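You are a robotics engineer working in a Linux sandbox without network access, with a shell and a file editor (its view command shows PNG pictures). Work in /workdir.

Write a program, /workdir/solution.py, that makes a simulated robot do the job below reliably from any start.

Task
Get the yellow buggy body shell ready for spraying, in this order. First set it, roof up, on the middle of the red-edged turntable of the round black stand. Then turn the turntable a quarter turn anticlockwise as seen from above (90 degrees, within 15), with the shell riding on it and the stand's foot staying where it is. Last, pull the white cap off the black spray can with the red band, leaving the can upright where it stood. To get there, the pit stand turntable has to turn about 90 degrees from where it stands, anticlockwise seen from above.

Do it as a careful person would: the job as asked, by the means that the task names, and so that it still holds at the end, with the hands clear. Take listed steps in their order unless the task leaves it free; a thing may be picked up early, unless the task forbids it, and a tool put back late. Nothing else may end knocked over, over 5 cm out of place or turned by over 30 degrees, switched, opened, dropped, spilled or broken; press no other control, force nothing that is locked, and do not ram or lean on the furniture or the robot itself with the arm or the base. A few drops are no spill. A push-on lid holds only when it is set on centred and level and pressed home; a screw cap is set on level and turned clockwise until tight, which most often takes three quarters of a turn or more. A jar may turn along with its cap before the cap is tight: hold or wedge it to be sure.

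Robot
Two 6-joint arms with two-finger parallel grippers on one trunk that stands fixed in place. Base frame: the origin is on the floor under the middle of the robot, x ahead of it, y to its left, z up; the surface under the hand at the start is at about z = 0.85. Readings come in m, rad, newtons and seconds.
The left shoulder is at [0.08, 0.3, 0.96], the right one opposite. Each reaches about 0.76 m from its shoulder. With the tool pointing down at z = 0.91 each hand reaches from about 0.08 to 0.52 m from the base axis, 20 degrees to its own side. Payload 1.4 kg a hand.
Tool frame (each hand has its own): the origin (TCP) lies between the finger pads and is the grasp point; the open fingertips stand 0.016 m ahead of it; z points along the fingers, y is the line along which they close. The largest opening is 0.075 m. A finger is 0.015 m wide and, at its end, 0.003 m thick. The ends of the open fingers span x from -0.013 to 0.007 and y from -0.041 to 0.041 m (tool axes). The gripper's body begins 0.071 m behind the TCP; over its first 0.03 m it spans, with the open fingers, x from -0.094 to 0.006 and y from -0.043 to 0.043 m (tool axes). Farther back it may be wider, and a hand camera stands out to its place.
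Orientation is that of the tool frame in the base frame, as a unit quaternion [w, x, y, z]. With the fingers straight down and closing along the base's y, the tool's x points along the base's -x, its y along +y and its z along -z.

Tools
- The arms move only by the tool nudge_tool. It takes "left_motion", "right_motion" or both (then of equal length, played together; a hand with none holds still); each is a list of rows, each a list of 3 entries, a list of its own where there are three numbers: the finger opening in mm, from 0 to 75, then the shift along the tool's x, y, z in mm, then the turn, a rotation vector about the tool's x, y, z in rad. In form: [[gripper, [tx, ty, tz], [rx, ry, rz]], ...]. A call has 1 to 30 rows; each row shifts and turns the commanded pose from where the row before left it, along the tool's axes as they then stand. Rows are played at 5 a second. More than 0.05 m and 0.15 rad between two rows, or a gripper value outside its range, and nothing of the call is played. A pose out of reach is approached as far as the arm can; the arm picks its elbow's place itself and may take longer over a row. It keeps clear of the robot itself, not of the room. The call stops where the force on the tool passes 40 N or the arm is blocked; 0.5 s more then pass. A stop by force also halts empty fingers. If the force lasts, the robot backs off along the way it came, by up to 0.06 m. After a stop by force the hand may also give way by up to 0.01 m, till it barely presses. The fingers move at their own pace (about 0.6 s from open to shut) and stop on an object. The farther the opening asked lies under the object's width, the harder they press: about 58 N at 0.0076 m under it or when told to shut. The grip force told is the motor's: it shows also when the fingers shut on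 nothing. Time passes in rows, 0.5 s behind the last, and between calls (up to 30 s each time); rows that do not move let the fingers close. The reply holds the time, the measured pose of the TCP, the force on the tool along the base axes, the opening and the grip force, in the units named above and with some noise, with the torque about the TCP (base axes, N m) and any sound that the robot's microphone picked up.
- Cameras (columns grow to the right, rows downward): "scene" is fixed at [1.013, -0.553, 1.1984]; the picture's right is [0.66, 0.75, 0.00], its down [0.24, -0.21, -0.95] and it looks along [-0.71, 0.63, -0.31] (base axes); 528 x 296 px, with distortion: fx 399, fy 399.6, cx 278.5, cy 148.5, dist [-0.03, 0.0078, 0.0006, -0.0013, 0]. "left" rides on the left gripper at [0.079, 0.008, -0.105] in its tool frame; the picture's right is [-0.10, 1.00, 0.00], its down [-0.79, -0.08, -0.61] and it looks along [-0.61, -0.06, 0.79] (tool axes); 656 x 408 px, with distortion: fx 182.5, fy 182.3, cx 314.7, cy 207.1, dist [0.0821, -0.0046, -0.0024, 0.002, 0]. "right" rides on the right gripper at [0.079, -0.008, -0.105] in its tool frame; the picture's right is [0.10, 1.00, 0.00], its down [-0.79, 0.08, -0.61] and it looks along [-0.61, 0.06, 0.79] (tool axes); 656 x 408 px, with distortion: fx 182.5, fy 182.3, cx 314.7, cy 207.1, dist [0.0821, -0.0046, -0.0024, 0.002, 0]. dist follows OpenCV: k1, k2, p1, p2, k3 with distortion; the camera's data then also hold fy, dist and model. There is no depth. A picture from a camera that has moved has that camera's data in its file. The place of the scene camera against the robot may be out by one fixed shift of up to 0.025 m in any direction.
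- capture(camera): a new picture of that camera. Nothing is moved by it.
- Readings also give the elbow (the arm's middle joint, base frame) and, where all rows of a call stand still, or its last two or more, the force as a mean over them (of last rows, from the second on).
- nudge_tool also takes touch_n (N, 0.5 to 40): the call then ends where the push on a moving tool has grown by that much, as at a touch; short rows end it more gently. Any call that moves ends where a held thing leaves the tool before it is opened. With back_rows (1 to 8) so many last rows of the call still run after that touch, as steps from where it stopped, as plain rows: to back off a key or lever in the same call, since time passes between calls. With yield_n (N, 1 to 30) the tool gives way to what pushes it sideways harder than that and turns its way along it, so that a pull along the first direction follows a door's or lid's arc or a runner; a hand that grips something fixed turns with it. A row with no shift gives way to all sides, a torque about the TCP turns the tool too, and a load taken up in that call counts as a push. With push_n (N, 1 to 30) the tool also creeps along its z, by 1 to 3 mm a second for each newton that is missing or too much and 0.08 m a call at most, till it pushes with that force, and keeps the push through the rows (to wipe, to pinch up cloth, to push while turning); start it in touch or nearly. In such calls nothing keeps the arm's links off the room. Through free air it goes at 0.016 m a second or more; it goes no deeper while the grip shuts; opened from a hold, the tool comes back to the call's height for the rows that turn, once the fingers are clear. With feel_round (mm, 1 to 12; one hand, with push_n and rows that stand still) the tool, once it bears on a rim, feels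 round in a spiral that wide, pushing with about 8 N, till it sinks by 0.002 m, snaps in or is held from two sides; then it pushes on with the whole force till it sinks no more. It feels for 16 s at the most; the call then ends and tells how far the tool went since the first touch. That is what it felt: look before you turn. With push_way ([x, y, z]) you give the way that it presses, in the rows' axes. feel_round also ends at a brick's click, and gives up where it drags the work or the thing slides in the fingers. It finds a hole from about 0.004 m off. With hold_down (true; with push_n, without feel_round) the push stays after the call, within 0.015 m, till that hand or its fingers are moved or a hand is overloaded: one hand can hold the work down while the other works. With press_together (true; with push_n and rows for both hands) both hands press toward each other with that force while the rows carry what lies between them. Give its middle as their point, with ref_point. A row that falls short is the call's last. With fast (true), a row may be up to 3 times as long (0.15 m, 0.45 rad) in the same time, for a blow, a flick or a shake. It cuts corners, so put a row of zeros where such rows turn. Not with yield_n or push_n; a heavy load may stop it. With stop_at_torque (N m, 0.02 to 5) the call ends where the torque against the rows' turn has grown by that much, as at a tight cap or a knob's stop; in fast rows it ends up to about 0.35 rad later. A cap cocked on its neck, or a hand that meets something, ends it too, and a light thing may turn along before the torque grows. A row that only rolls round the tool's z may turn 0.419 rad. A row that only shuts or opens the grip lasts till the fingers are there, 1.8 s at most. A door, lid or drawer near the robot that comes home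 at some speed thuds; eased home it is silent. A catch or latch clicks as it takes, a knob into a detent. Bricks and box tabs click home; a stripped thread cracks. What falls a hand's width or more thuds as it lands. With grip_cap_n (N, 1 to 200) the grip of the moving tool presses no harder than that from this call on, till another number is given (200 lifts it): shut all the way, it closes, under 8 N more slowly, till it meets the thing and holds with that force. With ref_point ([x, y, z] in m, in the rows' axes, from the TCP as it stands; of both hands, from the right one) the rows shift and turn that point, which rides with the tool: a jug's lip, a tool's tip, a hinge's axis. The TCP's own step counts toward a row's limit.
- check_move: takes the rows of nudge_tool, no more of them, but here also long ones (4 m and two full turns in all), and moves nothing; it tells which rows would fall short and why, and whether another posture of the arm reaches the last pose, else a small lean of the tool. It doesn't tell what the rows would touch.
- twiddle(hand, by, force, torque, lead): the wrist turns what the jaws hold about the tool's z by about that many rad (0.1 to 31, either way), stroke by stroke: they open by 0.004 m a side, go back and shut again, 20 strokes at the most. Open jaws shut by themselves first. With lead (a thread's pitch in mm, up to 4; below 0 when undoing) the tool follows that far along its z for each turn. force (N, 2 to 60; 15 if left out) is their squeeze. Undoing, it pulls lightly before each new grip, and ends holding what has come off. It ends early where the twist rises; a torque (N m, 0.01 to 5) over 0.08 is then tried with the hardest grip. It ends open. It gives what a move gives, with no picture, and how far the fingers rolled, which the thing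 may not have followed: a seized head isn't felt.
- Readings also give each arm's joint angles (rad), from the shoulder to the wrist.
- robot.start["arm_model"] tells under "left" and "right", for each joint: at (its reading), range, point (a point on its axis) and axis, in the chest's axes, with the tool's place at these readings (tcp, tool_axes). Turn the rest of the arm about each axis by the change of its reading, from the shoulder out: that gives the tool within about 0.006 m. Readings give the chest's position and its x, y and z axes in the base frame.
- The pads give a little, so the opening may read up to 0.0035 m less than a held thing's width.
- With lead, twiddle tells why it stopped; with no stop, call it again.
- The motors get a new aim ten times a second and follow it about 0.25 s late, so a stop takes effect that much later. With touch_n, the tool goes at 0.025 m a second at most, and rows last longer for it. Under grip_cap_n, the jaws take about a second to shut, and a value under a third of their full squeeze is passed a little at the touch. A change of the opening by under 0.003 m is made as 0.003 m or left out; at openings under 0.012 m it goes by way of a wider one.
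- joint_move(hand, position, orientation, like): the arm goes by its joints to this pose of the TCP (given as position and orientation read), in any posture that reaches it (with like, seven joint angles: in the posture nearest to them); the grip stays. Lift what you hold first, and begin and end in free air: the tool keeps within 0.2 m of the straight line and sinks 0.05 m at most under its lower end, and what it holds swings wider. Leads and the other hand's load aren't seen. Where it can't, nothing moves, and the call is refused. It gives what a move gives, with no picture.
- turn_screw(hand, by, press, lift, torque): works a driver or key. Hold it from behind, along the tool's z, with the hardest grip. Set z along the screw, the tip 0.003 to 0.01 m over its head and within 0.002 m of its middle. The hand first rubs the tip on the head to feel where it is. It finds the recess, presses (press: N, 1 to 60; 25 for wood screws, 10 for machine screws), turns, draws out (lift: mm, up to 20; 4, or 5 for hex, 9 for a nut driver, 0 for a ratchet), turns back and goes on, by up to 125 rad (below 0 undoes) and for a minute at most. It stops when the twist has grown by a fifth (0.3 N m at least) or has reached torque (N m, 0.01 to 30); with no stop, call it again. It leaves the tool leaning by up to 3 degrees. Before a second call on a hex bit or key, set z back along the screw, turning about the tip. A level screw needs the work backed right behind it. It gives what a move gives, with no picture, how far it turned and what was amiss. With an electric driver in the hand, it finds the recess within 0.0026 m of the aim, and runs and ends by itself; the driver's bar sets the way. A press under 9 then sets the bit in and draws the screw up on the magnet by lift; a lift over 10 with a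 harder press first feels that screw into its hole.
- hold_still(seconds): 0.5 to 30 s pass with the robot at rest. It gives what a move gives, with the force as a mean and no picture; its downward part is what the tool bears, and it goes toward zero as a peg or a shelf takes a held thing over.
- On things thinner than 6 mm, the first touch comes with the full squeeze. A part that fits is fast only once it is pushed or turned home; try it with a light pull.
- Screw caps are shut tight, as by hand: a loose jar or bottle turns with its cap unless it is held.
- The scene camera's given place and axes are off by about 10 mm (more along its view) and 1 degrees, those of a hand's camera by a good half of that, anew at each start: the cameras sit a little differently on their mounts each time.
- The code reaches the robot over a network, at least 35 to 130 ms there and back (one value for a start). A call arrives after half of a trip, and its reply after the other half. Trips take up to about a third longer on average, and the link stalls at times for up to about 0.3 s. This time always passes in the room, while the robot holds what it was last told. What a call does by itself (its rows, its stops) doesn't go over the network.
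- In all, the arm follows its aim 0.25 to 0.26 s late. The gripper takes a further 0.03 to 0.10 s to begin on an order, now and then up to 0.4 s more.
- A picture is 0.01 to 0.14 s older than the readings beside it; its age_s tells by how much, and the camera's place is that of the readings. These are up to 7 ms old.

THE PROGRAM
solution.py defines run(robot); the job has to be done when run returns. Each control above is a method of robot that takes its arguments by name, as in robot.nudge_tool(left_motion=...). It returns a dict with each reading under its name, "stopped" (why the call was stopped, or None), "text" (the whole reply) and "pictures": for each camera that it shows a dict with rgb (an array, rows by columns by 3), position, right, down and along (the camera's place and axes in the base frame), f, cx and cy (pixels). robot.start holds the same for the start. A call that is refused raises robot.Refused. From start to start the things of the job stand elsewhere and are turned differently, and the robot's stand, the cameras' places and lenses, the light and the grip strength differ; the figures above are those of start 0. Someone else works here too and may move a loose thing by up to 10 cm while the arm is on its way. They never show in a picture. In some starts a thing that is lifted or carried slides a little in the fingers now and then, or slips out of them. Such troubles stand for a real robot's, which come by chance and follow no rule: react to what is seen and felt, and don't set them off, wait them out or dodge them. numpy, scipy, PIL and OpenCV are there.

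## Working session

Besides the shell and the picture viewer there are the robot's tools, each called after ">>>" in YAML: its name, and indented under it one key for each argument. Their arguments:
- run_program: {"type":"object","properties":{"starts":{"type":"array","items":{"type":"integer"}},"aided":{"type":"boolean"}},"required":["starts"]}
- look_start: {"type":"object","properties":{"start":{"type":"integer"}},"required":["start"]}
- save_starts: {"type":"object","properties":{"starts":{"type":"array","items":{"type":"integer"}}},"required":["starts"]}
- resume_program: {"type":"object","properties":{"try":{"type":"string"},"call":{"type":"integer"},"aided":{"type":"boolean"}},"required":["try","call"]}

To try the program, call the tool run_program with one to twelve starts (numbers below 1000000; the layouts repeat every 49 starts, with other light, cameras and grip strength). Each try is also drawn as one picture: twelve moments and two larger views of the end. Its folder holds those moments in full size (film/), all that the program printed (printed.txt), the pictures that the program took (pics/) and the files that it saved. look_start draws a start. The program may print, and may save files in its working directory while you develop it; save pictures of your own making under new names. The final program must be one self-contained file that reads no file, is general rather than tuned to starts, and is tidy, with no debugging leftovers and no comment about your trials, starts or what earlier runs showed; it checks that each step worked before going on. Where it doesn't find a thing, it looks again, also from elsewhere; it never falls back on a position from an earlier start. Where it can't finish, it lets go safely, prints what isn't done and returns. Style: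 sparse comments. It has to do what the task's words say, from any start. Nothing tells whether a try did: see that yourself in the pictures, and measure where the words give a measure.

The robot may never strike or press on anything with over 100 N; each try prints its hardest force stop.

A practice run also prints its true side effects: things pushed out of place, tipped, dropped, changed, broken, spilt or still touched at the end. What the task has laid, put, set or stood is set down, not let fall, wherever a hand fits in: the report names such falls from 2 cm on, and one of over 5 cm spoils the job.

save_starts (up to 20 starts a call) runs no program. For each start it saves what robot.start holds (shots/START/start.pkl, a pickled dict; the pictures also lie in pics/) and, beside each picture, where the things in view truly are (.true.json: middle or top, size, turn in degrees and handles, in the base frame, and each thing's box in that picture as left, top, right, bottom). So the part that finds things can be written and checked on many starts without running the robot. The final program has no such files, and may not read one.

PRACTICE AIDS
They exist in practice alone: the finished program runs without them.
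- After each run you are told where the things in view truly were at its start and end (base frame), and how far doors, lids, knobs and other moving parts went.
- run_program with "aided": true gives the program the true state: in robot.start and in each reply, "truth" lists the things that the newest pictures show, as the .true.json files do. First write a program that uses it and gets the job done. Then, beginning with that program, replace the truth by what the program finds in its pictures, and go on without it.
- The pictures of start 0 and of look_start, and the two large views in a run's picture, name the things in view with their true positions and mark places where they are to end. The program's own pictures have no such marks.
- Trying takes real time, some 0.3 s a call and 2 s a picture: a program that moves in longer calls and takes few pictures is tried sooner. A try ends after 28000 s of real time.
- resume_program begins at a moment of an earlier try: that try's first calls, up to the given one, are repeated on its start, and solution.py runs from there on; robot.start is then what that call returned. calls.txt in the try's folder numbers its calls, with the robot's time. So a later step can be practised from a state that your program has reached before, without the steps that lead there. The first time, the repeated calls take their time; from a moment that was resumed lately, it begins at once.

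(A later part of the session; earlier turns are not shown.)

>>> run_program:
  starts: [3060,3061,3062,3063,3064,3065,3066,3067,3068,3069,3070,3071]

```text
start 3060: the program ran to its end; ended at 230 s after 131 calls; force stops 0; side effects: none; picture: runs/086_start3060/film.png
truly, at the start (base frame, m): buggy body shell middle [0.567, -0.354, 0.872], turned 135.0 degrees; pit stand top top [0.62, 0.0, 0.902], turned -90.0 degrees; pit stand turntable middle [0.62, 0.0, 0.897], turned to -0.0 degrees (shut 0.0, open 360.0); red spray paint can middle [0.522, 0.157, 0.939], turned -155.0 degrees; lid middle [0.522, 0.157, 1.023], turned -155.0 degrees; pit stand middle [0.62, 0.0, 0.871], turned -90.0 degrees; pliers middle [0.738, 0.058, 0.858], turned -84.0 degrees; kitchen scale middle [0.84, 0.29, 0.859], turned -90.0 degrees
truly, at the end (base frame, m): buggy body shell middle [0.617, 0.003, 0.924], turned -129.0 degrees; pit stand top top [0.62, 0.0, 0.902], turned 1.0 degrees; pit stand turntable middle [0.62, 0.0, 0.897], turned to 91.1 degrees (shut 0.0, open 360.0); red spray paint can middle [0.522, 0.157, 0.939], turned -156.0 degrees; lid middle [0.533, -0.123, 0.876], turned 164.0 degrees
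truly, parts that move: pit stand turntable turns from 0 (shut) to 360 (open) degrees: -0 at the start, -0.7 to 91.1 on the way, 91.1 at the end; front suspension arm turns from -2 (shut) to 11 (open) degrees: -0.1 at the start, -0.1 to -0.1 on the way, -0.1 at the end; servo tester switch slides from 0 (shut) to 8 (open) mm: 0 at the start, 0 to 0 on the way, 0 at the end; front suspension arm turns from -2 (shut) to 11 (open) degrees: -0.1 at the start, -0.1 to -0.1 on the way, -0.1 at the end; steering bellcrank turns from -25 (shut) to 25 (open) degrees: -0 at the start, -0 to -0 on the way, -0 at the end; steering bellcrank turns from -25 (shut) to 25 (open) degrees: -0 at the start, -0 to -0 on the way, -0 at the end; servo tester knob turns from -70 (shut) to 70 (open) degrees: -0 at the start, -0 to -0 on the way, -0 at the end; tie rod slides from -7 (shut) to 7 (open) mm: -0 at the start, -0 to -0 on the way, -0 at the end

start 3061: the program ran to its end; ended at 226 s after 134 calls; force stops 0; side effects: none; picture: runs/086_start3061/film.png
truly, at the start (base frame, m): buggy body shell middle [0.606, -0.337, 0.872], turned 26.0 degrees; pit stand top top [0.57, -0.1, 0.902], turned -90.0 degrees; pit stand turntable middle [0.57, -0.1, 0.897], turned to -0.0 degrees (shut 0.0, open 360.0); red spray paint can middle [0.449, 0.116, 0.939], turned 100.0 degrees; lid middle [0.449, 0.116, 1.023], turned 100.0 degrees; pit stand middle [0.57, -0.1, 0.871], turned -90.0 degrees; kitchen scale tare button middle [0.704, 0.135, 0.869], slid to -0.0 (shut 0.0, open 0.002); ribbed front wheel middle [0.738, -0.402, 0.877], turned -3.0 degrees; steering knuckle middle [0.738, -0.408, 0.877], turned to -0.0 degrees (shut -25.0, open 25.0);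 front suspension arm middle [0.736, -0.436, 0.875], turned to -0.1 degrees (shut -2.0, open 11.0); tie rod middle [0.752, -0.431, 0.877], slid to -0.0 (shut -0.007, open 0.007); servo tester switch middle [0.772, -0.211, 0.868], slid to 0.0 (shut 0.0, open 0.008); pliers middle [0.688, -0.042, 0.858], turned -84.0 degrees; servo tester knob middle [0.789, -0.215, 0.872], turned to -0.0 degrees (shut -70.0, open 70.0); front suspension arm middle [0.738, -0.513, 0.875], turned to -0.1 degrees (shut -2.0, open 11.0); steering bellcrank middle [0.764, -0.464, 0.872], turned to -0.0 degrees (shut -25.0, open 25.0)
truly, at the end (base frame, m): buggy body shell middle [0.565, -0.093, 0.924], turned -127.0 degrees; pit stand top top [0.57, -0.1, 0.902], turned 3.0 degrees; pit stand turntable middle [0.57, -0.1, 0.897], turned to 92.7 degrees (shut 0.0, open 360.0); red spray paint can middle [0.449, 0.116, 0.939], turned 100.0 degrees; lid middle [0.482, -0.223, 0.876], turned 43.0 degrees; pit stand middle [0.57, -0.1, 0.871], turned -90.0 degrees
truly, parts that move: pit stand turntable turns from 0 (shut) to 360 (open) degrees: -0 at the start, -0 to 92.7 on the way, 92.7 at the end; kitchen scale tare button slides from 0 (shut) to 2 (open) mm: -0 at the start, -0 to -0 on the way, -0 at the end; steering knuckle turns from -25 (shut) to 25 (open) degrees: -0 at the start, -0 to -0 on the way, -0 at the end; front suspension arm turns from -2 (shut) to 11 (open) degrees: -0.1 at the start, -0.1 to -0.1 on the way, -0.1 at the end; tie rod slides from -7 (shut) to 7 (open) mm: -0 at the start, -0 to -0 on the way, -0 at the end; servo tester switch slides from 0 (shut) to 8 (open) mm: 0 at the start, 0 to 0 on the way, 0 at the end; servo tester knob turns from -70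 (shut) to 70 (open) degrees: -0 at the start, -0 to -0 on the way, -0 at the end; front suspension arm turns from -2 (shut) to 11 (open) degrees: -0.1 at the start, -0.1 to -0.1 on the way, -0.1 at the end

start 3062: the program ran to its end; ended at 232 s after 137 calls; force stops 0; side effects: none; picture: runs/086_start3062/film.png
truly, at the start (base frame, m): buggy body shell middle [0.572, -0.371, 0.872], turned -107.0 degrees; pit stand top top [0.62, -0.05, 0.902], turned -90.0 degrees; pit stand turntable middle [0.62, -0.05, 0.897], turned to -0.0 degrees (shut 0.0, open 360.0); red spray paint can middle [0.562, 0.207, 0.939], turned 5.0 degrees; lid middle [0.562, 0.207, 1.023], turned 5.0 degrees; pit stand middle [0.62, -0.05, 0.871], turned -90.0 degrees; pliers middle [0.738, 0.008, 0.858], turned -84.0 degrees; kitchen scale middle [0.84, 0.24, 0.859], turned -90.0 degrees
truly, at the end (base frame, m): buggy body shell middle [0.63, -0.054, 0.924], turned 50.0 degrees; pit stand top top [0.62, -0.05, 0.902], turned -2.0 degrees; pit stand turntable middle [0.62, -0.05, 0.897], turned to 88.3 degrees (shut 0.0, open 360.0); red spray paint can middle [0.562, 0.207, 0.939], turned 6.0 degrees; lid middle [0.496, 0.066, 0.876], turned -39.0 degrees
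truly, parts that move: pit stand turntable turns from 0 (shut) to 360 (open) degrees: -0 at the start, -1.3 to 88.3 on the way, 88.3 at the end; servo tester switch slides from 0 (shut) to 8 (open) mm: 0 at the start, 0 to 0 on the way, 0 at the end; servo tester knob turns from -70 (shut) to 70 (open) degrees: -0 at the start, -0 to -0 on the way, -0 at the end; front suspension arm turns from -2 (shut) to 11 (open) degrees: -0.1 at the start, -0.1 to -0.1 on the way, -0.1 at the end; tie rod slides from -7 (shut) to 7 (open) mm: -0 at the start, -0 to -0 on the way, -0 at the end; steering bellcrank turns from -25 (shut) to 25 (open) degrees: -0 at the start, -0 to -0 on the way, -0 at the end; steering rack slides from -7 (shut) to 7 (open) mm: -0 at the start, -0 to -0 on the way, -0 at the end; kitchen scale tare button slides from 0 (shut) to 2 (open) mm: -0 at the start, -0 to -0 on the way, -0 at the end

start 3063: the program ran to its end; ended at 384 s after 196 calls; force stops 0; side effects: none; picture: runs/086_start3063/film.png
truly, at the start (base frame, m): buggy body shell middle [0.562, -0.216, 0.872], turned 104.0 degrees; pit stand top top [0.57, -0.05, 0.902], turned -90.0 degrees; pit stand turntable middle [0.57, -0.05, 0.897], turned to -0.0 degrees (shut 0.0, open 360.0); red spray paint can middle [0.618, 0.242, 0.939], turned -124.0 degrees; lid middle [0.618, 0.242, 1.023], turned -124.0 degrees; pit stand middle [0.57, -0.05, 0.871], turned -90.0 degrees; kitchen scale tare button middle [0.704, 0.185, 0.869], slid to -0.0 (shut 0.0, open 0.002); ribbed front wheel middle [0.738, -0.352, 0.877], turned -3.0 degrees; front suspension arm middle [0.736, -0.386, 0.875], turned to -0.1 degrees (shut -2.0, open 11.0); kitchen scale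 middle [0.79, 0.24, 0.859], turned -90.0 degrees; ribbed front wheel middle [0.74, -0.5, 0.877], turned 0.0 degrees; servo tester switch middle [0.772, -0.161, 0.868], slid to 0.0 (shut 0.0, open 0.008); pliers middle [0.688, 0.008, 0.858], turned -84.0 degrees; servo tester knob middle [0.789, -0.165, 0.872], turned to -0.0 degrees (shut -70.0, open 70.0); servo tester middle [0.79, -0.165, 0.86], turned -90.0 degrees; servo lead middle [0.813, -0.384, 0.872]
truly, at the end (base frame, m): buggy body shell middle [0.564, -0.041, 0.924], turned -133.0 degrees; pit stand top top [0.57, -0.05, 0.902], turned -2.0 degrees; pit stand turntable middle [0.57, -0.05, 0.897], turned to 88.4 degrees (shut 0.0, open 360.0); red spray paint can middle [0.617, 0.237, 0.939], turned -125.0 degrees; lid middle [0.491, -0.175, 0.876], turned -180.0 degrees
truly, parts that move: pit stand turntable turns from 0 (shut) to 360 (open) degrees: -0 at the start, -2 to 88.4 on the way, 88.4 at the end; kitchen scale tare button slides from 0 (shut) to 2 (open) mm: -0 at the start, -0 to -0 on the way, -0 at the end; front suspension arm turns from -2 (shut) to 11 (open) degrees: -0.1 at the start, -0.1 to -0.1 on the way, -0.1 at the end; servo tester switch slides from 0 (shut) to 8 (open) mm: 0 at the start, 0 to 0 on the way, 0 at the end; servo tester knob turns from -70 (shut) to 70 (open) degrees: -0 at the start, -0 to -0 on the way, -0 at the end; front suspension arm turns from -2 (shut) to 11 (open) degrees: -0.1 at the start, -0.1 to -0.1 on the way, -0.1 at the end; front suspension arm turns from -2 (shut) to 11 (open) degrees: -0.1 at the start, -0.1 to -0.1 on the way, -0.1 at the end; battery strap turns from 0 (shut) to 115 (open) degrees: -0 at the start, -0 to -0 on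 the way, -0 at the end
Trying again: a move was stopped: stopped in row 10 (right hand): the held thing left the tool; the commanded pose is now the measured one

start 3064: the program ran to its end; ended at 229 s after 136 calls; force stops 0; side effects: none; picture: runs/086_start3064/film.png
truly, at the start (base frame, m): buggy body shell middle [0.56, -0.306, 0.872], turned -156.0 degrees; pit stand top top [0.62, -0.1, 0.902], turned -90.0 degrees; pit stand turntable middle [0.62, -0.1, 0.897], turned to -0.0 degrees (shut 0.0, open 360.0); red spray paint can middle [0.637, 0.104, 0.939], turned 161.0 degrees; lid middle [0.637, 0.104, 1.023], turned 161.0 degrees
truly, at the end (base frame, m): buggy body shell middle [0.624, -0.107, 0.924], turned 48.0 degrees; pit stand top top [0.62, -0.1, 0.902], turned 2.0 degrees; pit stand turntable middle [0.62, -0.1, 0.897], turned to 91.7 degrees (shut 0.0, open 360.0); red spray paint can middle [0.638, 0.104, 0.939], turned 161.0 degrees; lid middle [0.516, 0.046, 0.876], turned 136.0 degrees
truly, parts that move: pit stand turntable turns from 0 (shut) to 360 (open) degrees: -0 at the start, -0 to 91.7 on the way, 91.7 at the end; servo tester knob turns from -70 (shut) to 70 (open) degrees: -0 at the start, -0 to -0 on the way, -0 at the end; servo tester switch slides from 0 (shut) to 8 (open) mm: 0 at the start, 0 to 0 on the way, 0 at the end; front suspension arm turns from -2 (shut) to 11 (open) degrees: -0.1 at the start, -0.1 to -0.1 on the way, -0.1 at the end; steering bellcrank turns from -25 (shut) to 25 (open) degrees: -0 at the start, -0 to -0 on the way, -0 at the end; front suspension arm turns from -2 (shut) to 11 (open) degrees: -0.1 at the start, -0.1 to -0.1 on the way, -0.1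 at the end; steering bellcrank turns from -25 (shut) to 25 (open) degrees: -0 at the start, -0 to -0 on the way, -0 at the end; drag link slides from -6 (shut) to 6 (open) mm: -0 at the start, -0 to -0 on the way, -0 at the end

start 3065: the program ran to its end; ended at 292 s after 158 calls; force stops 0; side effects: none; picture: runs/086_start3065/film.png
truly, at the start (base frame, m): buggy body shell middle [0.48, -0.265, 0.872], turned -112.0 degrees; pit stand top top [0.52, -0.05, 0.902], turned -90.0 degrees; pit stand turntable middle [0.52, -0.05, 0.897], turned to -0.0 degrees (shut 0.0, open 360.0); red spray paint can middle [0.416, 0.213, 0.939], turned -22.0 degrees; lid middle [0.416, 0.213, 1.023], turned -22.0 degrees; kitchen scale middle [0.74, 0.24, 0.859], turned -90.0 degrees; pliers middle [0.638, 0.008, 0.858], turned -84.0 degrees; pit stand middle [0.52, -0.05, 0.871], turned -90.0 degrees; front suspension arm middle [0.686, -0.386, 0.875], turned to -0.1 degrees (shut -2.0, open 11.0); ribbed front wheel middle [0.688, -0.352, 0.877], turned -3.0 degrees; tie rod middle [0.702, -0.381, 0.877], slid to -0.0 (shut -0.007, open 0.007); servo lead middle [0.763, -0.384, 0.872]
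truly, at the end (base frame, m): buggy body shell middle [0.531, -0.055, 0.924], turned 55.0 degrees; pit stand top top [0.521, -0.05, 0.902], turned 5.0 degrees; pit stand turntable middle [0.521, -0.05, 0.897], turned to 94.8 degrees (shut 0.0, open 360.0); red spray paint can middle [0.417, 0.213, 0.939], turned -22.0 degrees; lid middle [0.409, 0.076, 0.876], turned -92.0 degrees; pit stand middle [0.521, -0.05, 0.871], turned -90.0 degrees; ribbed front wheel middle [0.688, -0.352, 0.877], turned -3.0 degrees; front suspension arm middle [0.686, -0.386, 0.875], turned to -0.1 degrees (shut -2.0, open 11.0); kitchen scale tare button middle [0.654, 0.185, 0.869], slid to -0.0 (shut 0.0, open 0.002); tie rod middle [0.702, -0.381, 0.877], slid to -0.0 (shut -0.007, open 0.007)
truly, parts that move: pit stand turntable turns from 0 (shut) to 360 (open) degrees: -0 at the start, -0.4 to 94.8 on the way, 94.8 at the end; front suspension arm turns from -2 (shut) to 11 (open) degrees: -0.1 at the start, -0.1 to -0.1 on the way, -0.1 at the end; tie rod slides from -7 (shut) to 7 (open) mm: -0 at the start, -0 to -0 on the way, -0 at the end; servo tester switch slides from 0 (shut) to 8 (open) mm: 0 at the start, 0 to 0 on the way, 0 at the end; servo tester knob turns from -70 (shut) to 70 (open) degrees: -0 at the start, -0 to -0 on the way, -0 at the end; kitchen scale tare button slides from 0 (shut) to 2 (open) mm: -0 at the start, -0 to -0 on the way, -0 at the end; front suspension arm turns from -2 (shut) to 11 (open) degrees: -0.1 at the start, -0.1 to -0.1 on the way, -0.1 at the end; front suspension arm turns from -2 (shut) to 11 (open) degrees: -0.1 at the start, -0.1 to -0.1 on the way, -0.1 at the end
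Trying again: the can could not be measured

start 3066: the program ran to its end; ended at 238 s after 140 calls; force stops 0; side effects: none; picture: runs/086_start3066/film.png
truly, at the start (base frame, m): buggy body shell middle [0.511, -0.24, 0.872], turned 21.0 degrees; pit stand top top [0.57, -0.05, 0.902], turned -90.0 degrees; pit stand turntable middle [0.57, -0.05, 0.897], turned to -0.0 degrees (shut 0.0, open 360.0); red spray paint can middle [0.435, 0.121, 0.939], turned -147.0 degrees; lid middle [0.435, 0.121, 1.023], turned -147.0 degrees; pit stand middle [0.57, -0.05, 0.871], turned -90.0 degrees; kitchen scale tare button middle [0.704, 0.185, 0.869], slid to -0.0 (shut 0.0, open 0.002); ribbed front wheel middle [0.738, -0.352, 0.877], turned -3.0 degrees; front suspension arm middle [0.738, -0.463, 0.875], turned to -0.1 degrees (shut -2.0, open 11.0); steering bellcrank middle [0.764, -0.414, 0.872], turned to -0.0 degrees (shut -25.0, open 25.0); steering knuckle middle [0.74, -0.49, 0.877], turned to -0.0 degrees (shut -25.0, open 25.0); ribbed front wheel middle [0.74, -0.5, 0.877], turned 0.0 degrees; kitchen scale middle [0.79, 0.24, 0.859], turned -90.0 degrees; pliers middle [0.688, 0.008, 0.858], turned -84.0 degrees; servo tester switch middle [0.772, -0.161, 0.868], slid to 0.0 (shut 0.0, open 0.008); servo tester knob middle [0.789, -0.165, 0.872], turned to -0.0 degrees (shut -70.0, open 70.0)
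truly, at the end (base frame, m): buggy body shell middle [0.567, -0.046, 0.924], turned -129.0 degrees; pit stand top top [0.57, -0.05, 0.902], turned 2.0 degrees; pit stand turntable middle [0.57, -0.05, 0.897], turned to 92.1 degrees (shut 0.0, open 360.0); red spray paint can middle [0.435, 0.121, 0.939], turned -147.0 degrees; lid middle [0.488, -0.177, 0.876], turned 162.0 degrees
truly, parts that move: pit stand turntable turns from 0 (shut) to 360 (open) degrees: -0 at the start, -0 to 92.1 on the way, 92.1 at the end; kitchen scale tare button slides from 0 (shut) to 2 (open) mm: -0 at the start, -0 to -0 on the way, -0 at the end; front suspension arm turns from -2 (shut) to 11 (open) degrees: -0.1 at the start, -0.1 to -0.1 on the way, -0.1 at the end; steering bellcrank turns from -25 (shut) to 25 (open) degrees: -0 at the start, -0 to -0 on the way, -0 at the end; steering knuckle turns from -25 (shut) to 25 (open) degrees: -0 at the start, -0 to -0 on the way, -0 at the end; servo tester switch slides from 0 (shut) to 8 (open) mm: 0 at the start, 0 to 0 on the way, 0 at the end; servo tester knob turns from -70 (shut) to 70 (open) degrees: -0 at the start, -0 to -0 on the way, -0 at the end; front suspension arm turns from -2 (shut) to 11 (open) degrees: -0.1 at the start, -0.1 to -0.1 on the way, -0.1 at the end

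start 3067: the program ran to its end; ended at 275 s after 170 calls; force stops 0; side effects: none; picture: runs/086_start3067/film.png
truly, at the start (base frame, m): buggy body shell middle [0.552, -0.366, 0.872], turned 142.0 degrees; pit stand top top [0.57, -0.05, 0.902], turned -90.0 degrees; pit stand turntable middle [0.57, -0.05, 0.897], turned to -0.0 degrees (shut 0.0, open 360.0); red spray paint can middle [0.599, 0.102, 0.939], turned 96.0 degrees; lid middle [0.599, 0.102, 1.023], turned 96.0 degrees; kitchen scale tare button middle [0.704, 0.185, 0.869], slid to -0.0 (shut 0.0, open 0.002); pit stand middle [0.57, -0.05, 0.871], turned -90.0 degrees; kitchen scale middle [0.79, 0.24, 0.859], turned -90.0 degrees; pliers middle [0.688, 0.008, 0.858], turned -84.0 degrees; ribbed front wheel middle [0.74, -0.5, 0.877], turned 0.0 degrees; front suspension arm middle [0.738, -0.463, 0.875], turned to -0.1 degrees (shut -2.0, open 11.0)
truly, at the end (base frame, m): buggy body shell middle [0.566, -0.046, 0.924], turned -130.0 degrees; pit stand top top [0.57, -0.05, 0.902], turned -1.0 degrees; pit stand turntable middle [0.57, -0.05, 0.897], turned to 89.4 degrees (shut 0.0, open 360.0); red spray paint can middle [0.599, 0.102, 0.939], turned 96.0 degrees; lid middle [0.454, 0.092, 0.876], turned 64.0 degrees
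truly, parts that move: pit stand turntable turns from 0 (shut) to 360 (open) degrees: -0 at the start, -0 to 89.4 on the way, 89.4 at the end; kitchen scale tare button slides from 0 (shut) to 2 (open) mm: -0 at the start, -0 to -0 on the way, -0 at the end; front suspension arm turns from -2 (shut) to 11 (open) degrees: -0.1 at the start, -0.1 to -0.1 on the way, -0.1 at the end; servo tester switch slides from 0 (shut) to 8 (open) mm: 0 at the start, 0 to 0 on the way, 0 at the end; servo tester knob turns from -70 (shut) to 70 (open) degrees: -0 at the start, -0 to -0 on the way, -0 at the end; steering knuckle turns from -25 (shut) to 25 (open) degrees: -0 at the start, -0 to -0 on the way, -0 at the end; tie rod slides from -7 (shut) to 7 (open) mm: -0 at the start, -0 to -0 on the way, -0 at the end; front suspension arm turns from -2 (shut) to 11 (open) degrees: -0.1 at the start, -0.1 to -0.1 on the way, -0.1 at the end

start 3068: the program ran to its end; ended at 274 s after 173 calls; force stops 0; side effects: none; picture: runs/086_start3068/film.png
truly, at the start (base frame, m): buggy body shell middle [0.558, -0.29, 0.872], turned -46.0 degrees; pit stand top top [0.57, 0.0, 0.902], turned -90.0 degrees; pit stand turntable middle [0.57, 0.0, 0.897], turned to -0.0 degrees (shut 0.0, open 360.0); red spray paint can middle [0.457, 0.181, 0.939], turned 26.0 degrees; lid middle [0.457, 0.181, 1.023], turned 26.0 degrees; kitchen scale tare button middle [0.704, 0.235, 0.869], slid to -0.0 (shut 0.0, open 0.002); front suspension arm middle [0.736, -0.336, 0.875], turned to -0.1 degrees (shut -2.0, open 11.0); ribbed front wheel middle [0.738, -0.302, 0.877], turned -3.0 degrees; wheel nut middle [0.738, -0.293, 0.878], turned -3.0 degrees; pit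 stand middle [0.57, 0.0, 0.871], turned -90.0 degrees; front suspension arm middle [0.738, -0.413, 0.875], turned to -0.1 degrees (shut -2.0, open 11.0); pliers middle [0.688, 0.058, 0.858], turned -84.0 degrees; steering bellcrank middle [0.764, -0.364, 0.872], turned to -0.0 degrees (shut -25.0, open 25.0); ribbed front wheel middle [0.74, -0.45, 0.877], turned 0.0 degrees; tie rod middle [0.755, -0.418, 0.877], slid to -0.0 (shut -0.007, open 0.007); steering bellcrank middle [0.765, -0.384, 0.872], turned to -0.0 degrees (shut -25.0, open 25.0)
truly, at the end (base frame, m): buggy body shell middle [0.576, -0.004, 0.924], turned 53.0 degrees; pit stand top top [0.57, 0.0, 0.902], turned 0.0 degrees; pit stand turntable middle [0.57, 0.0, 0.897], turned to 89.5 degrees (shut 0.0, open 360.0); red spray paint can middle [0.457, 0.181, 0.939], turned 26.0 degrees; lid middle [0.487, -0.128, 0.876], turned -23.0 degrees
truly, parts that move: pit stand turntable turns from 0 (shut) to 360 (open) degrees: -0 at the start, -7.4 to 89.5 on the way, 89.5 at the end; kitchen scale tare button slides from 0 (shut) to 2 (open) mm: -0 at the start, -0 to -0 on the way, -0 at the end; front suspension arm turns from -2 (shut) to 11 (open) degrees: -0.1 at the start, -0.1 to -0.1 on the way, -0.1 at the end; front suspension arm turns from -2 (shut) to 11 (open) degrees: -0.1 at the start, -0.1 to -0.1 on the way, -0.1 at the end; steering bellcrank turns from -25 (shut) to 25 (open) degrees: -0 at the start, -0 to -0 on the way, -0 at the end; tie rod slides from -7 (shut) to 7 (open) mm: -0 at the start, -0 to -0 on the way, -0 at the end; steering bellcrank turns from -25 (shut) to 25 (open) degrees: -0 at the start, -0 to -0 on the way, -0 at the end; drag link slides from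 -6 (shut) to 6 (open) mm: -0 at the start, -0 to -0 on the way, -0 at the end

start 3069: the program ran to its end; ended at 225 s after 135 calls; force stops 0; side effects: none; picture: runs/086_start3069/film.png
truly, at the start (base frame, m): buggy body shell middle [0.552, -0.363, 0.872], turned -121.0 degrees; pit stand top top [0.57, 0.0, 0.902], turned -90.0 degrees; pit stand turntable middle [0.57, 0.0, 0.897], turned to -0.0 degrees (shut 0.0, open 360.0); red spray paint can middle [0.476, 0.252, 0.939], turned 42.0 degrees; lid middle [0.476, 0.252, 1.023], turned 42.0 degrees; wheel nut middle [0.74, -0.459, 0.877], turned 0.0 degrees; ribbed front wheel middle [0.74, -0.45, 0.877], turned 0.0 degrees; front suspension arm middle [0.738, -0.413, 0.875], turned to -0.1 degrees (shut -2.0, open 11.0); tie rod middle [0.755, -0.418, 0.877], slid to -0.0 (shut -0.007, open 0.007); kitchen scale middle [0.79, 0.29, 0.859], turned -90.0 degrees; front suspension arm middle [0.736, -0.336, 0.875], turned to -0.1 degrees (shut -2.0, open 11.0); steering rack middle [0.752, -0.374, 0.87], slid to -0.0 (shut -0.007, open 0.007); steering bellcrank middle [0.765, -0.384, 0.872], turned to -0.0 degrees (shut -25.0, open 25.0)
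truly, at the end (base frame, m): buggy body shell middle [0.574, -0.005, 0.924], turned 43.0 degrees; pit stand top top [0.57, 0.0, 0.902], turned -5.0 degrees; pit stand turntable middle [0.57, 0.0, 0.897], turned to 84.7 degrees (shut 0.0, open 360.0); red spray paint can middle [0.476, 0.252, 0.939], turned 42.0 degrees; lid middle [0.48, -0.111, 0.876], turned -10.0 degrees
truly, parts that move: pit stand turntable turns from 0 (shut) to 360 (open) degrees: -0 at the start, -0.1 to 84.7 on the way, 84.7 at the end; front suspension arm turns from -2 (shut) to 11 (open) degrees: -0.1 at the start, -0.1 to -0.1 on the way, -0.1 at the end; tie rod slides from -7 (shut) to 7 (open) mm: -0 at the start, -0 to -0 on the way, -0 at the end; front suspension arm turns from -2 (shut) to 11 (open) degrees: -0.1 at the start, -0.1 to -0.1 on the way, -0.1 at the end; steering rack slides from -7 (shut) to 7 (open) mm: -0 at the start, -0 to -0 on the way, -0 at the end; steering bellcrank turns from -25 (shut) to 25 (open) degrees: -0 at the start, -0 to -0 on the way, -0 at the end; servo tester switch slides from 0 (shut) to 8 (open) mm: 0 at the start, 0 to 0 on the way, 0 at the end; servo tester knob turns from -70 (shut) to 70 (open) degrees: -0 at the start, -0 to -0 on the way, -0 at the end

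start 3070: the program ran to its end; ended at 276 s after 151 calls; force stops 0; side effects: none; picture: runs/086_start3070/film.png
truly, at the start (base frame, m): buggy body shell middle [0.498, -0.417, 0.872], turned 160.0 degrees; pit stand top top [0.52, -0.1, 0.902], turned -90.0 degrees; pit stand turntable middle [0.52, -0.1, 0.897], turned to -0.0 degrees (shut 0.0, open 360.0); red spray paint can middle [0.564, 0.172, 0.939], turned 81.0 degrees; lid middle [0.564, 0.172, 1.023], turned 81.0 degrees; kitchen scale tare button middle [0.654, 0.135, 0.869], slid to -0.0 (shut 0.0, open 0.002); kitchen scale middle [0.74, 0.19, 0.859], turned -90.0 degrees; ribbed front wheel middle [0.69, -0.55, 0.877], turned 0.0 degrees; front suspension arm middle [0.688, -0.513, 0.875], turned to -0.1 degrees (shut -2.0, open 11.0); front suspension arm middle [0.686, -0.436, 0.875], turned to -0.1 degrees (shut -2.0, open 11.0); pliers middle [0.638, -0.042, 0.858], turned -84.0 degrees; steering rack middle [0.702, -0.474, 0.87], slid to -0.0 (shut -0.007, open 0.007); steering knuckle middle [0.688, -0.408, 0.877], turned to -0.0 degrees (shut -25.0, open 25.0); ribbed front wheel middle [0.688, -0.402, 0.877], turned -3.0 degrees; steering bellcrank middle [0.715, -0.484, 0.872], turned to -0.0 degrees (shut -25.0, open 25.0); tie rod middle [0.702, -0.431, 0.877], slid to -0.0 (shut -0.007, open 0.007)
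truly, at the end (base frame, m): buggy body shell middle [0.513, -0.094, 0.924], turned -135.0 degrees; pit stand top top [0.52, -0.1, 0.902], turned -4.0 degrees; pit stand turntable middle [0.52, -0.1, 0.897], turned to 86.1 degrees (shut 0.0, open 360.0); red spray paint can middle [0.565, 0.172, 0.939], turned 81.0 degrees; lid middle [0.44, 0.072, 0.876], turned 16.0 degrees; pit stand middle [0.52, -0.1, 0.871], turned -90.0 degrees; ribbed front wheel middle [0.688, -0.402, 0.877], turned -3.0 degrees; steering knuckle middle [0.688, -0.408, 0.877], turned to -0.0 degrees (shut -25.0, open 25.0); front suspension arm middle [0.686, -0.436, 0.875], turned to -0.1 degrees (shut -2.0, open 11.0)
truly, parts that move: pit stand turntable turns from 0 (shut) to 360 (open) degrees: -0 at the start, -0 to 86.1 on the way, 86.1 at the end; kitchen scale tare button slides from 0 (shut) to 2 (open) mm: -0 at the start, -0 to -0 on the way, -0 at the end; front suspension arm turns from -2 (shut) to 11 (open) degrees: -0.1 at the start, -0.1 to -0.1 on the way, -0.1 at the end; front suspension arm turns from -2 (shut) to 11 (open) degrees: -0.1 at the start, -0.1 to -0.1 on the way, -0.1 at the end; steering rack slides from -7 (shut) to 7 (open) mm: -0 at the start, -0 to -0 on the way, -0 at the end; steering knuckle turns from -25 (shut) to 25 (open) degrees: -0 at the start, -0 to -0 on the way, -0 at the end; steering bellcrank turns from -25 (shut) to 25 (open) degrees: -0 at the start, -0 to -0 on the way, -0 at the end; tie rod slides from -7 (shut) to 7 (open) mm: -0 at the start, -0 to -0 on the way, -0 at the end
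Trying again: a move was stopped: stopped in row 9 (right hand): the held thing left the tool; the commanded pose is now the measured one

start 3071: the program ran to its end; ended at 361 s after 207 calls; force stops 0; side effects: none; picture: runs/086_start3071/film.png
truly, at the start (base frame, m): buggy body shell middle [0.541, -0.284, 0.872], turned -18.0 degrees; pit stand top top [0.62, -0.05, 0.902], turned -90.0 degrees; pit stand turntable middle [0.62, -0.05, 0.897], turned to -0.0 degrees (shut 0.0, open 360.0); red spray paint can middle [0.602, 0.267, 0.939], turned 100.0 degrees; lid middle [0.602, 0.267, 1.023], turned 100.0 degrees; kitchen scale tare button middle [0.754, 0.185, 0.869], slid to -0.0 (shut 0.0, open 0.002); pit stand middle [0.62, -0.05, 0.871], turned -90.0 degrees; pliers middle [0.738, 0.008, 0.858], turned -84.0 degrees; kitchen scale middle [0.84, 0.24, 0.859], turned -90.0 degrees
truly, at the end (base frame, m): buggy body shell middle [0.629, -0.057, 0.924], turned 52.0 degrees; pit stand top top [0.62, -0.05, 0.902], turned -2.0 degrees; pit stand turntable middle [0.62, -0.05, 0.897], turned to 87.8 degrees (shut 0.0, open 360.0); red spray paint can middle [0.606, 0.261, 0.939], turned 100.0 degrees; lid middle [0.533, -0.17, 0.876], turned 26.0 degrees
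truly, parts that move: pit stand turntable turns from 0 (shut) to 360 (open) degrees: -0 at the start, -0 to 87.8 on the way, 87.8 at the end; kitchen scale tare button slides from 0 (shut) to 2 (open) mm: -0 at the start, -0 to -0 on the way, -0 at the end; servo tester switch slides from 0 (shut) to 8 (open) mm: 0 at the start, 0 to 0 on the way, 0 at the end; servo tester knob turns from -70 (shut) to 70 (open) degrees: -0 at the start, -0 to -0 on the way, -0 at the end; front suspension arm turns from -2 (shut) to 11 (open) degrees: -0.1 at the start, -0.1 to -0.1 on the way, -0.1 at the end; tie rod slides from -7 (shut) to 7 (open) mm: -0 at the start, -0 to -0 on the way, -0 at the end; front suspension arm turns from -2 (shut) to 11 (open) degrees: -0.1 at the start, -0.1 to -0.1 on the way, -0.1 at the end; front suspension arm turns from -2 (shut) to 11 (open) degrees: -0.1 at the start, -0.1 to -0.1 on the way, -0.1 at the end
Trying again: a move was stopped: stopped in row 8 (right hand): the held thing left the tool; the commanded pose is now the measured one
Trying again: a move was stopped: stopped in row 9 (right hand): the held thing left the tool; the commanded pose is now the measured one
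```

```bash
cd /workdir && ls runs/086_start3071/film | head -20 && python3 - <<'E'
from PIL import Image
ims=[Image.open(f'runs/086_start{k}/film.png').crop((0,0,1280,600)) for k in (3063,3070,3071)]
W=Image.new('RGB',(1280,1800))
for i,m in enumerate(ims): W.paste(m,(0,600*i))
W.save('/tmp/slips.png')
E
```

```text
00_0s.png
01_20s.png
02_48s.png
03_70s.png
04_94s.png
05_112s.png
06_147s.png
07_175s.png
08_211s.png
09_252s.png
10_313s.png
11_361s.png
```

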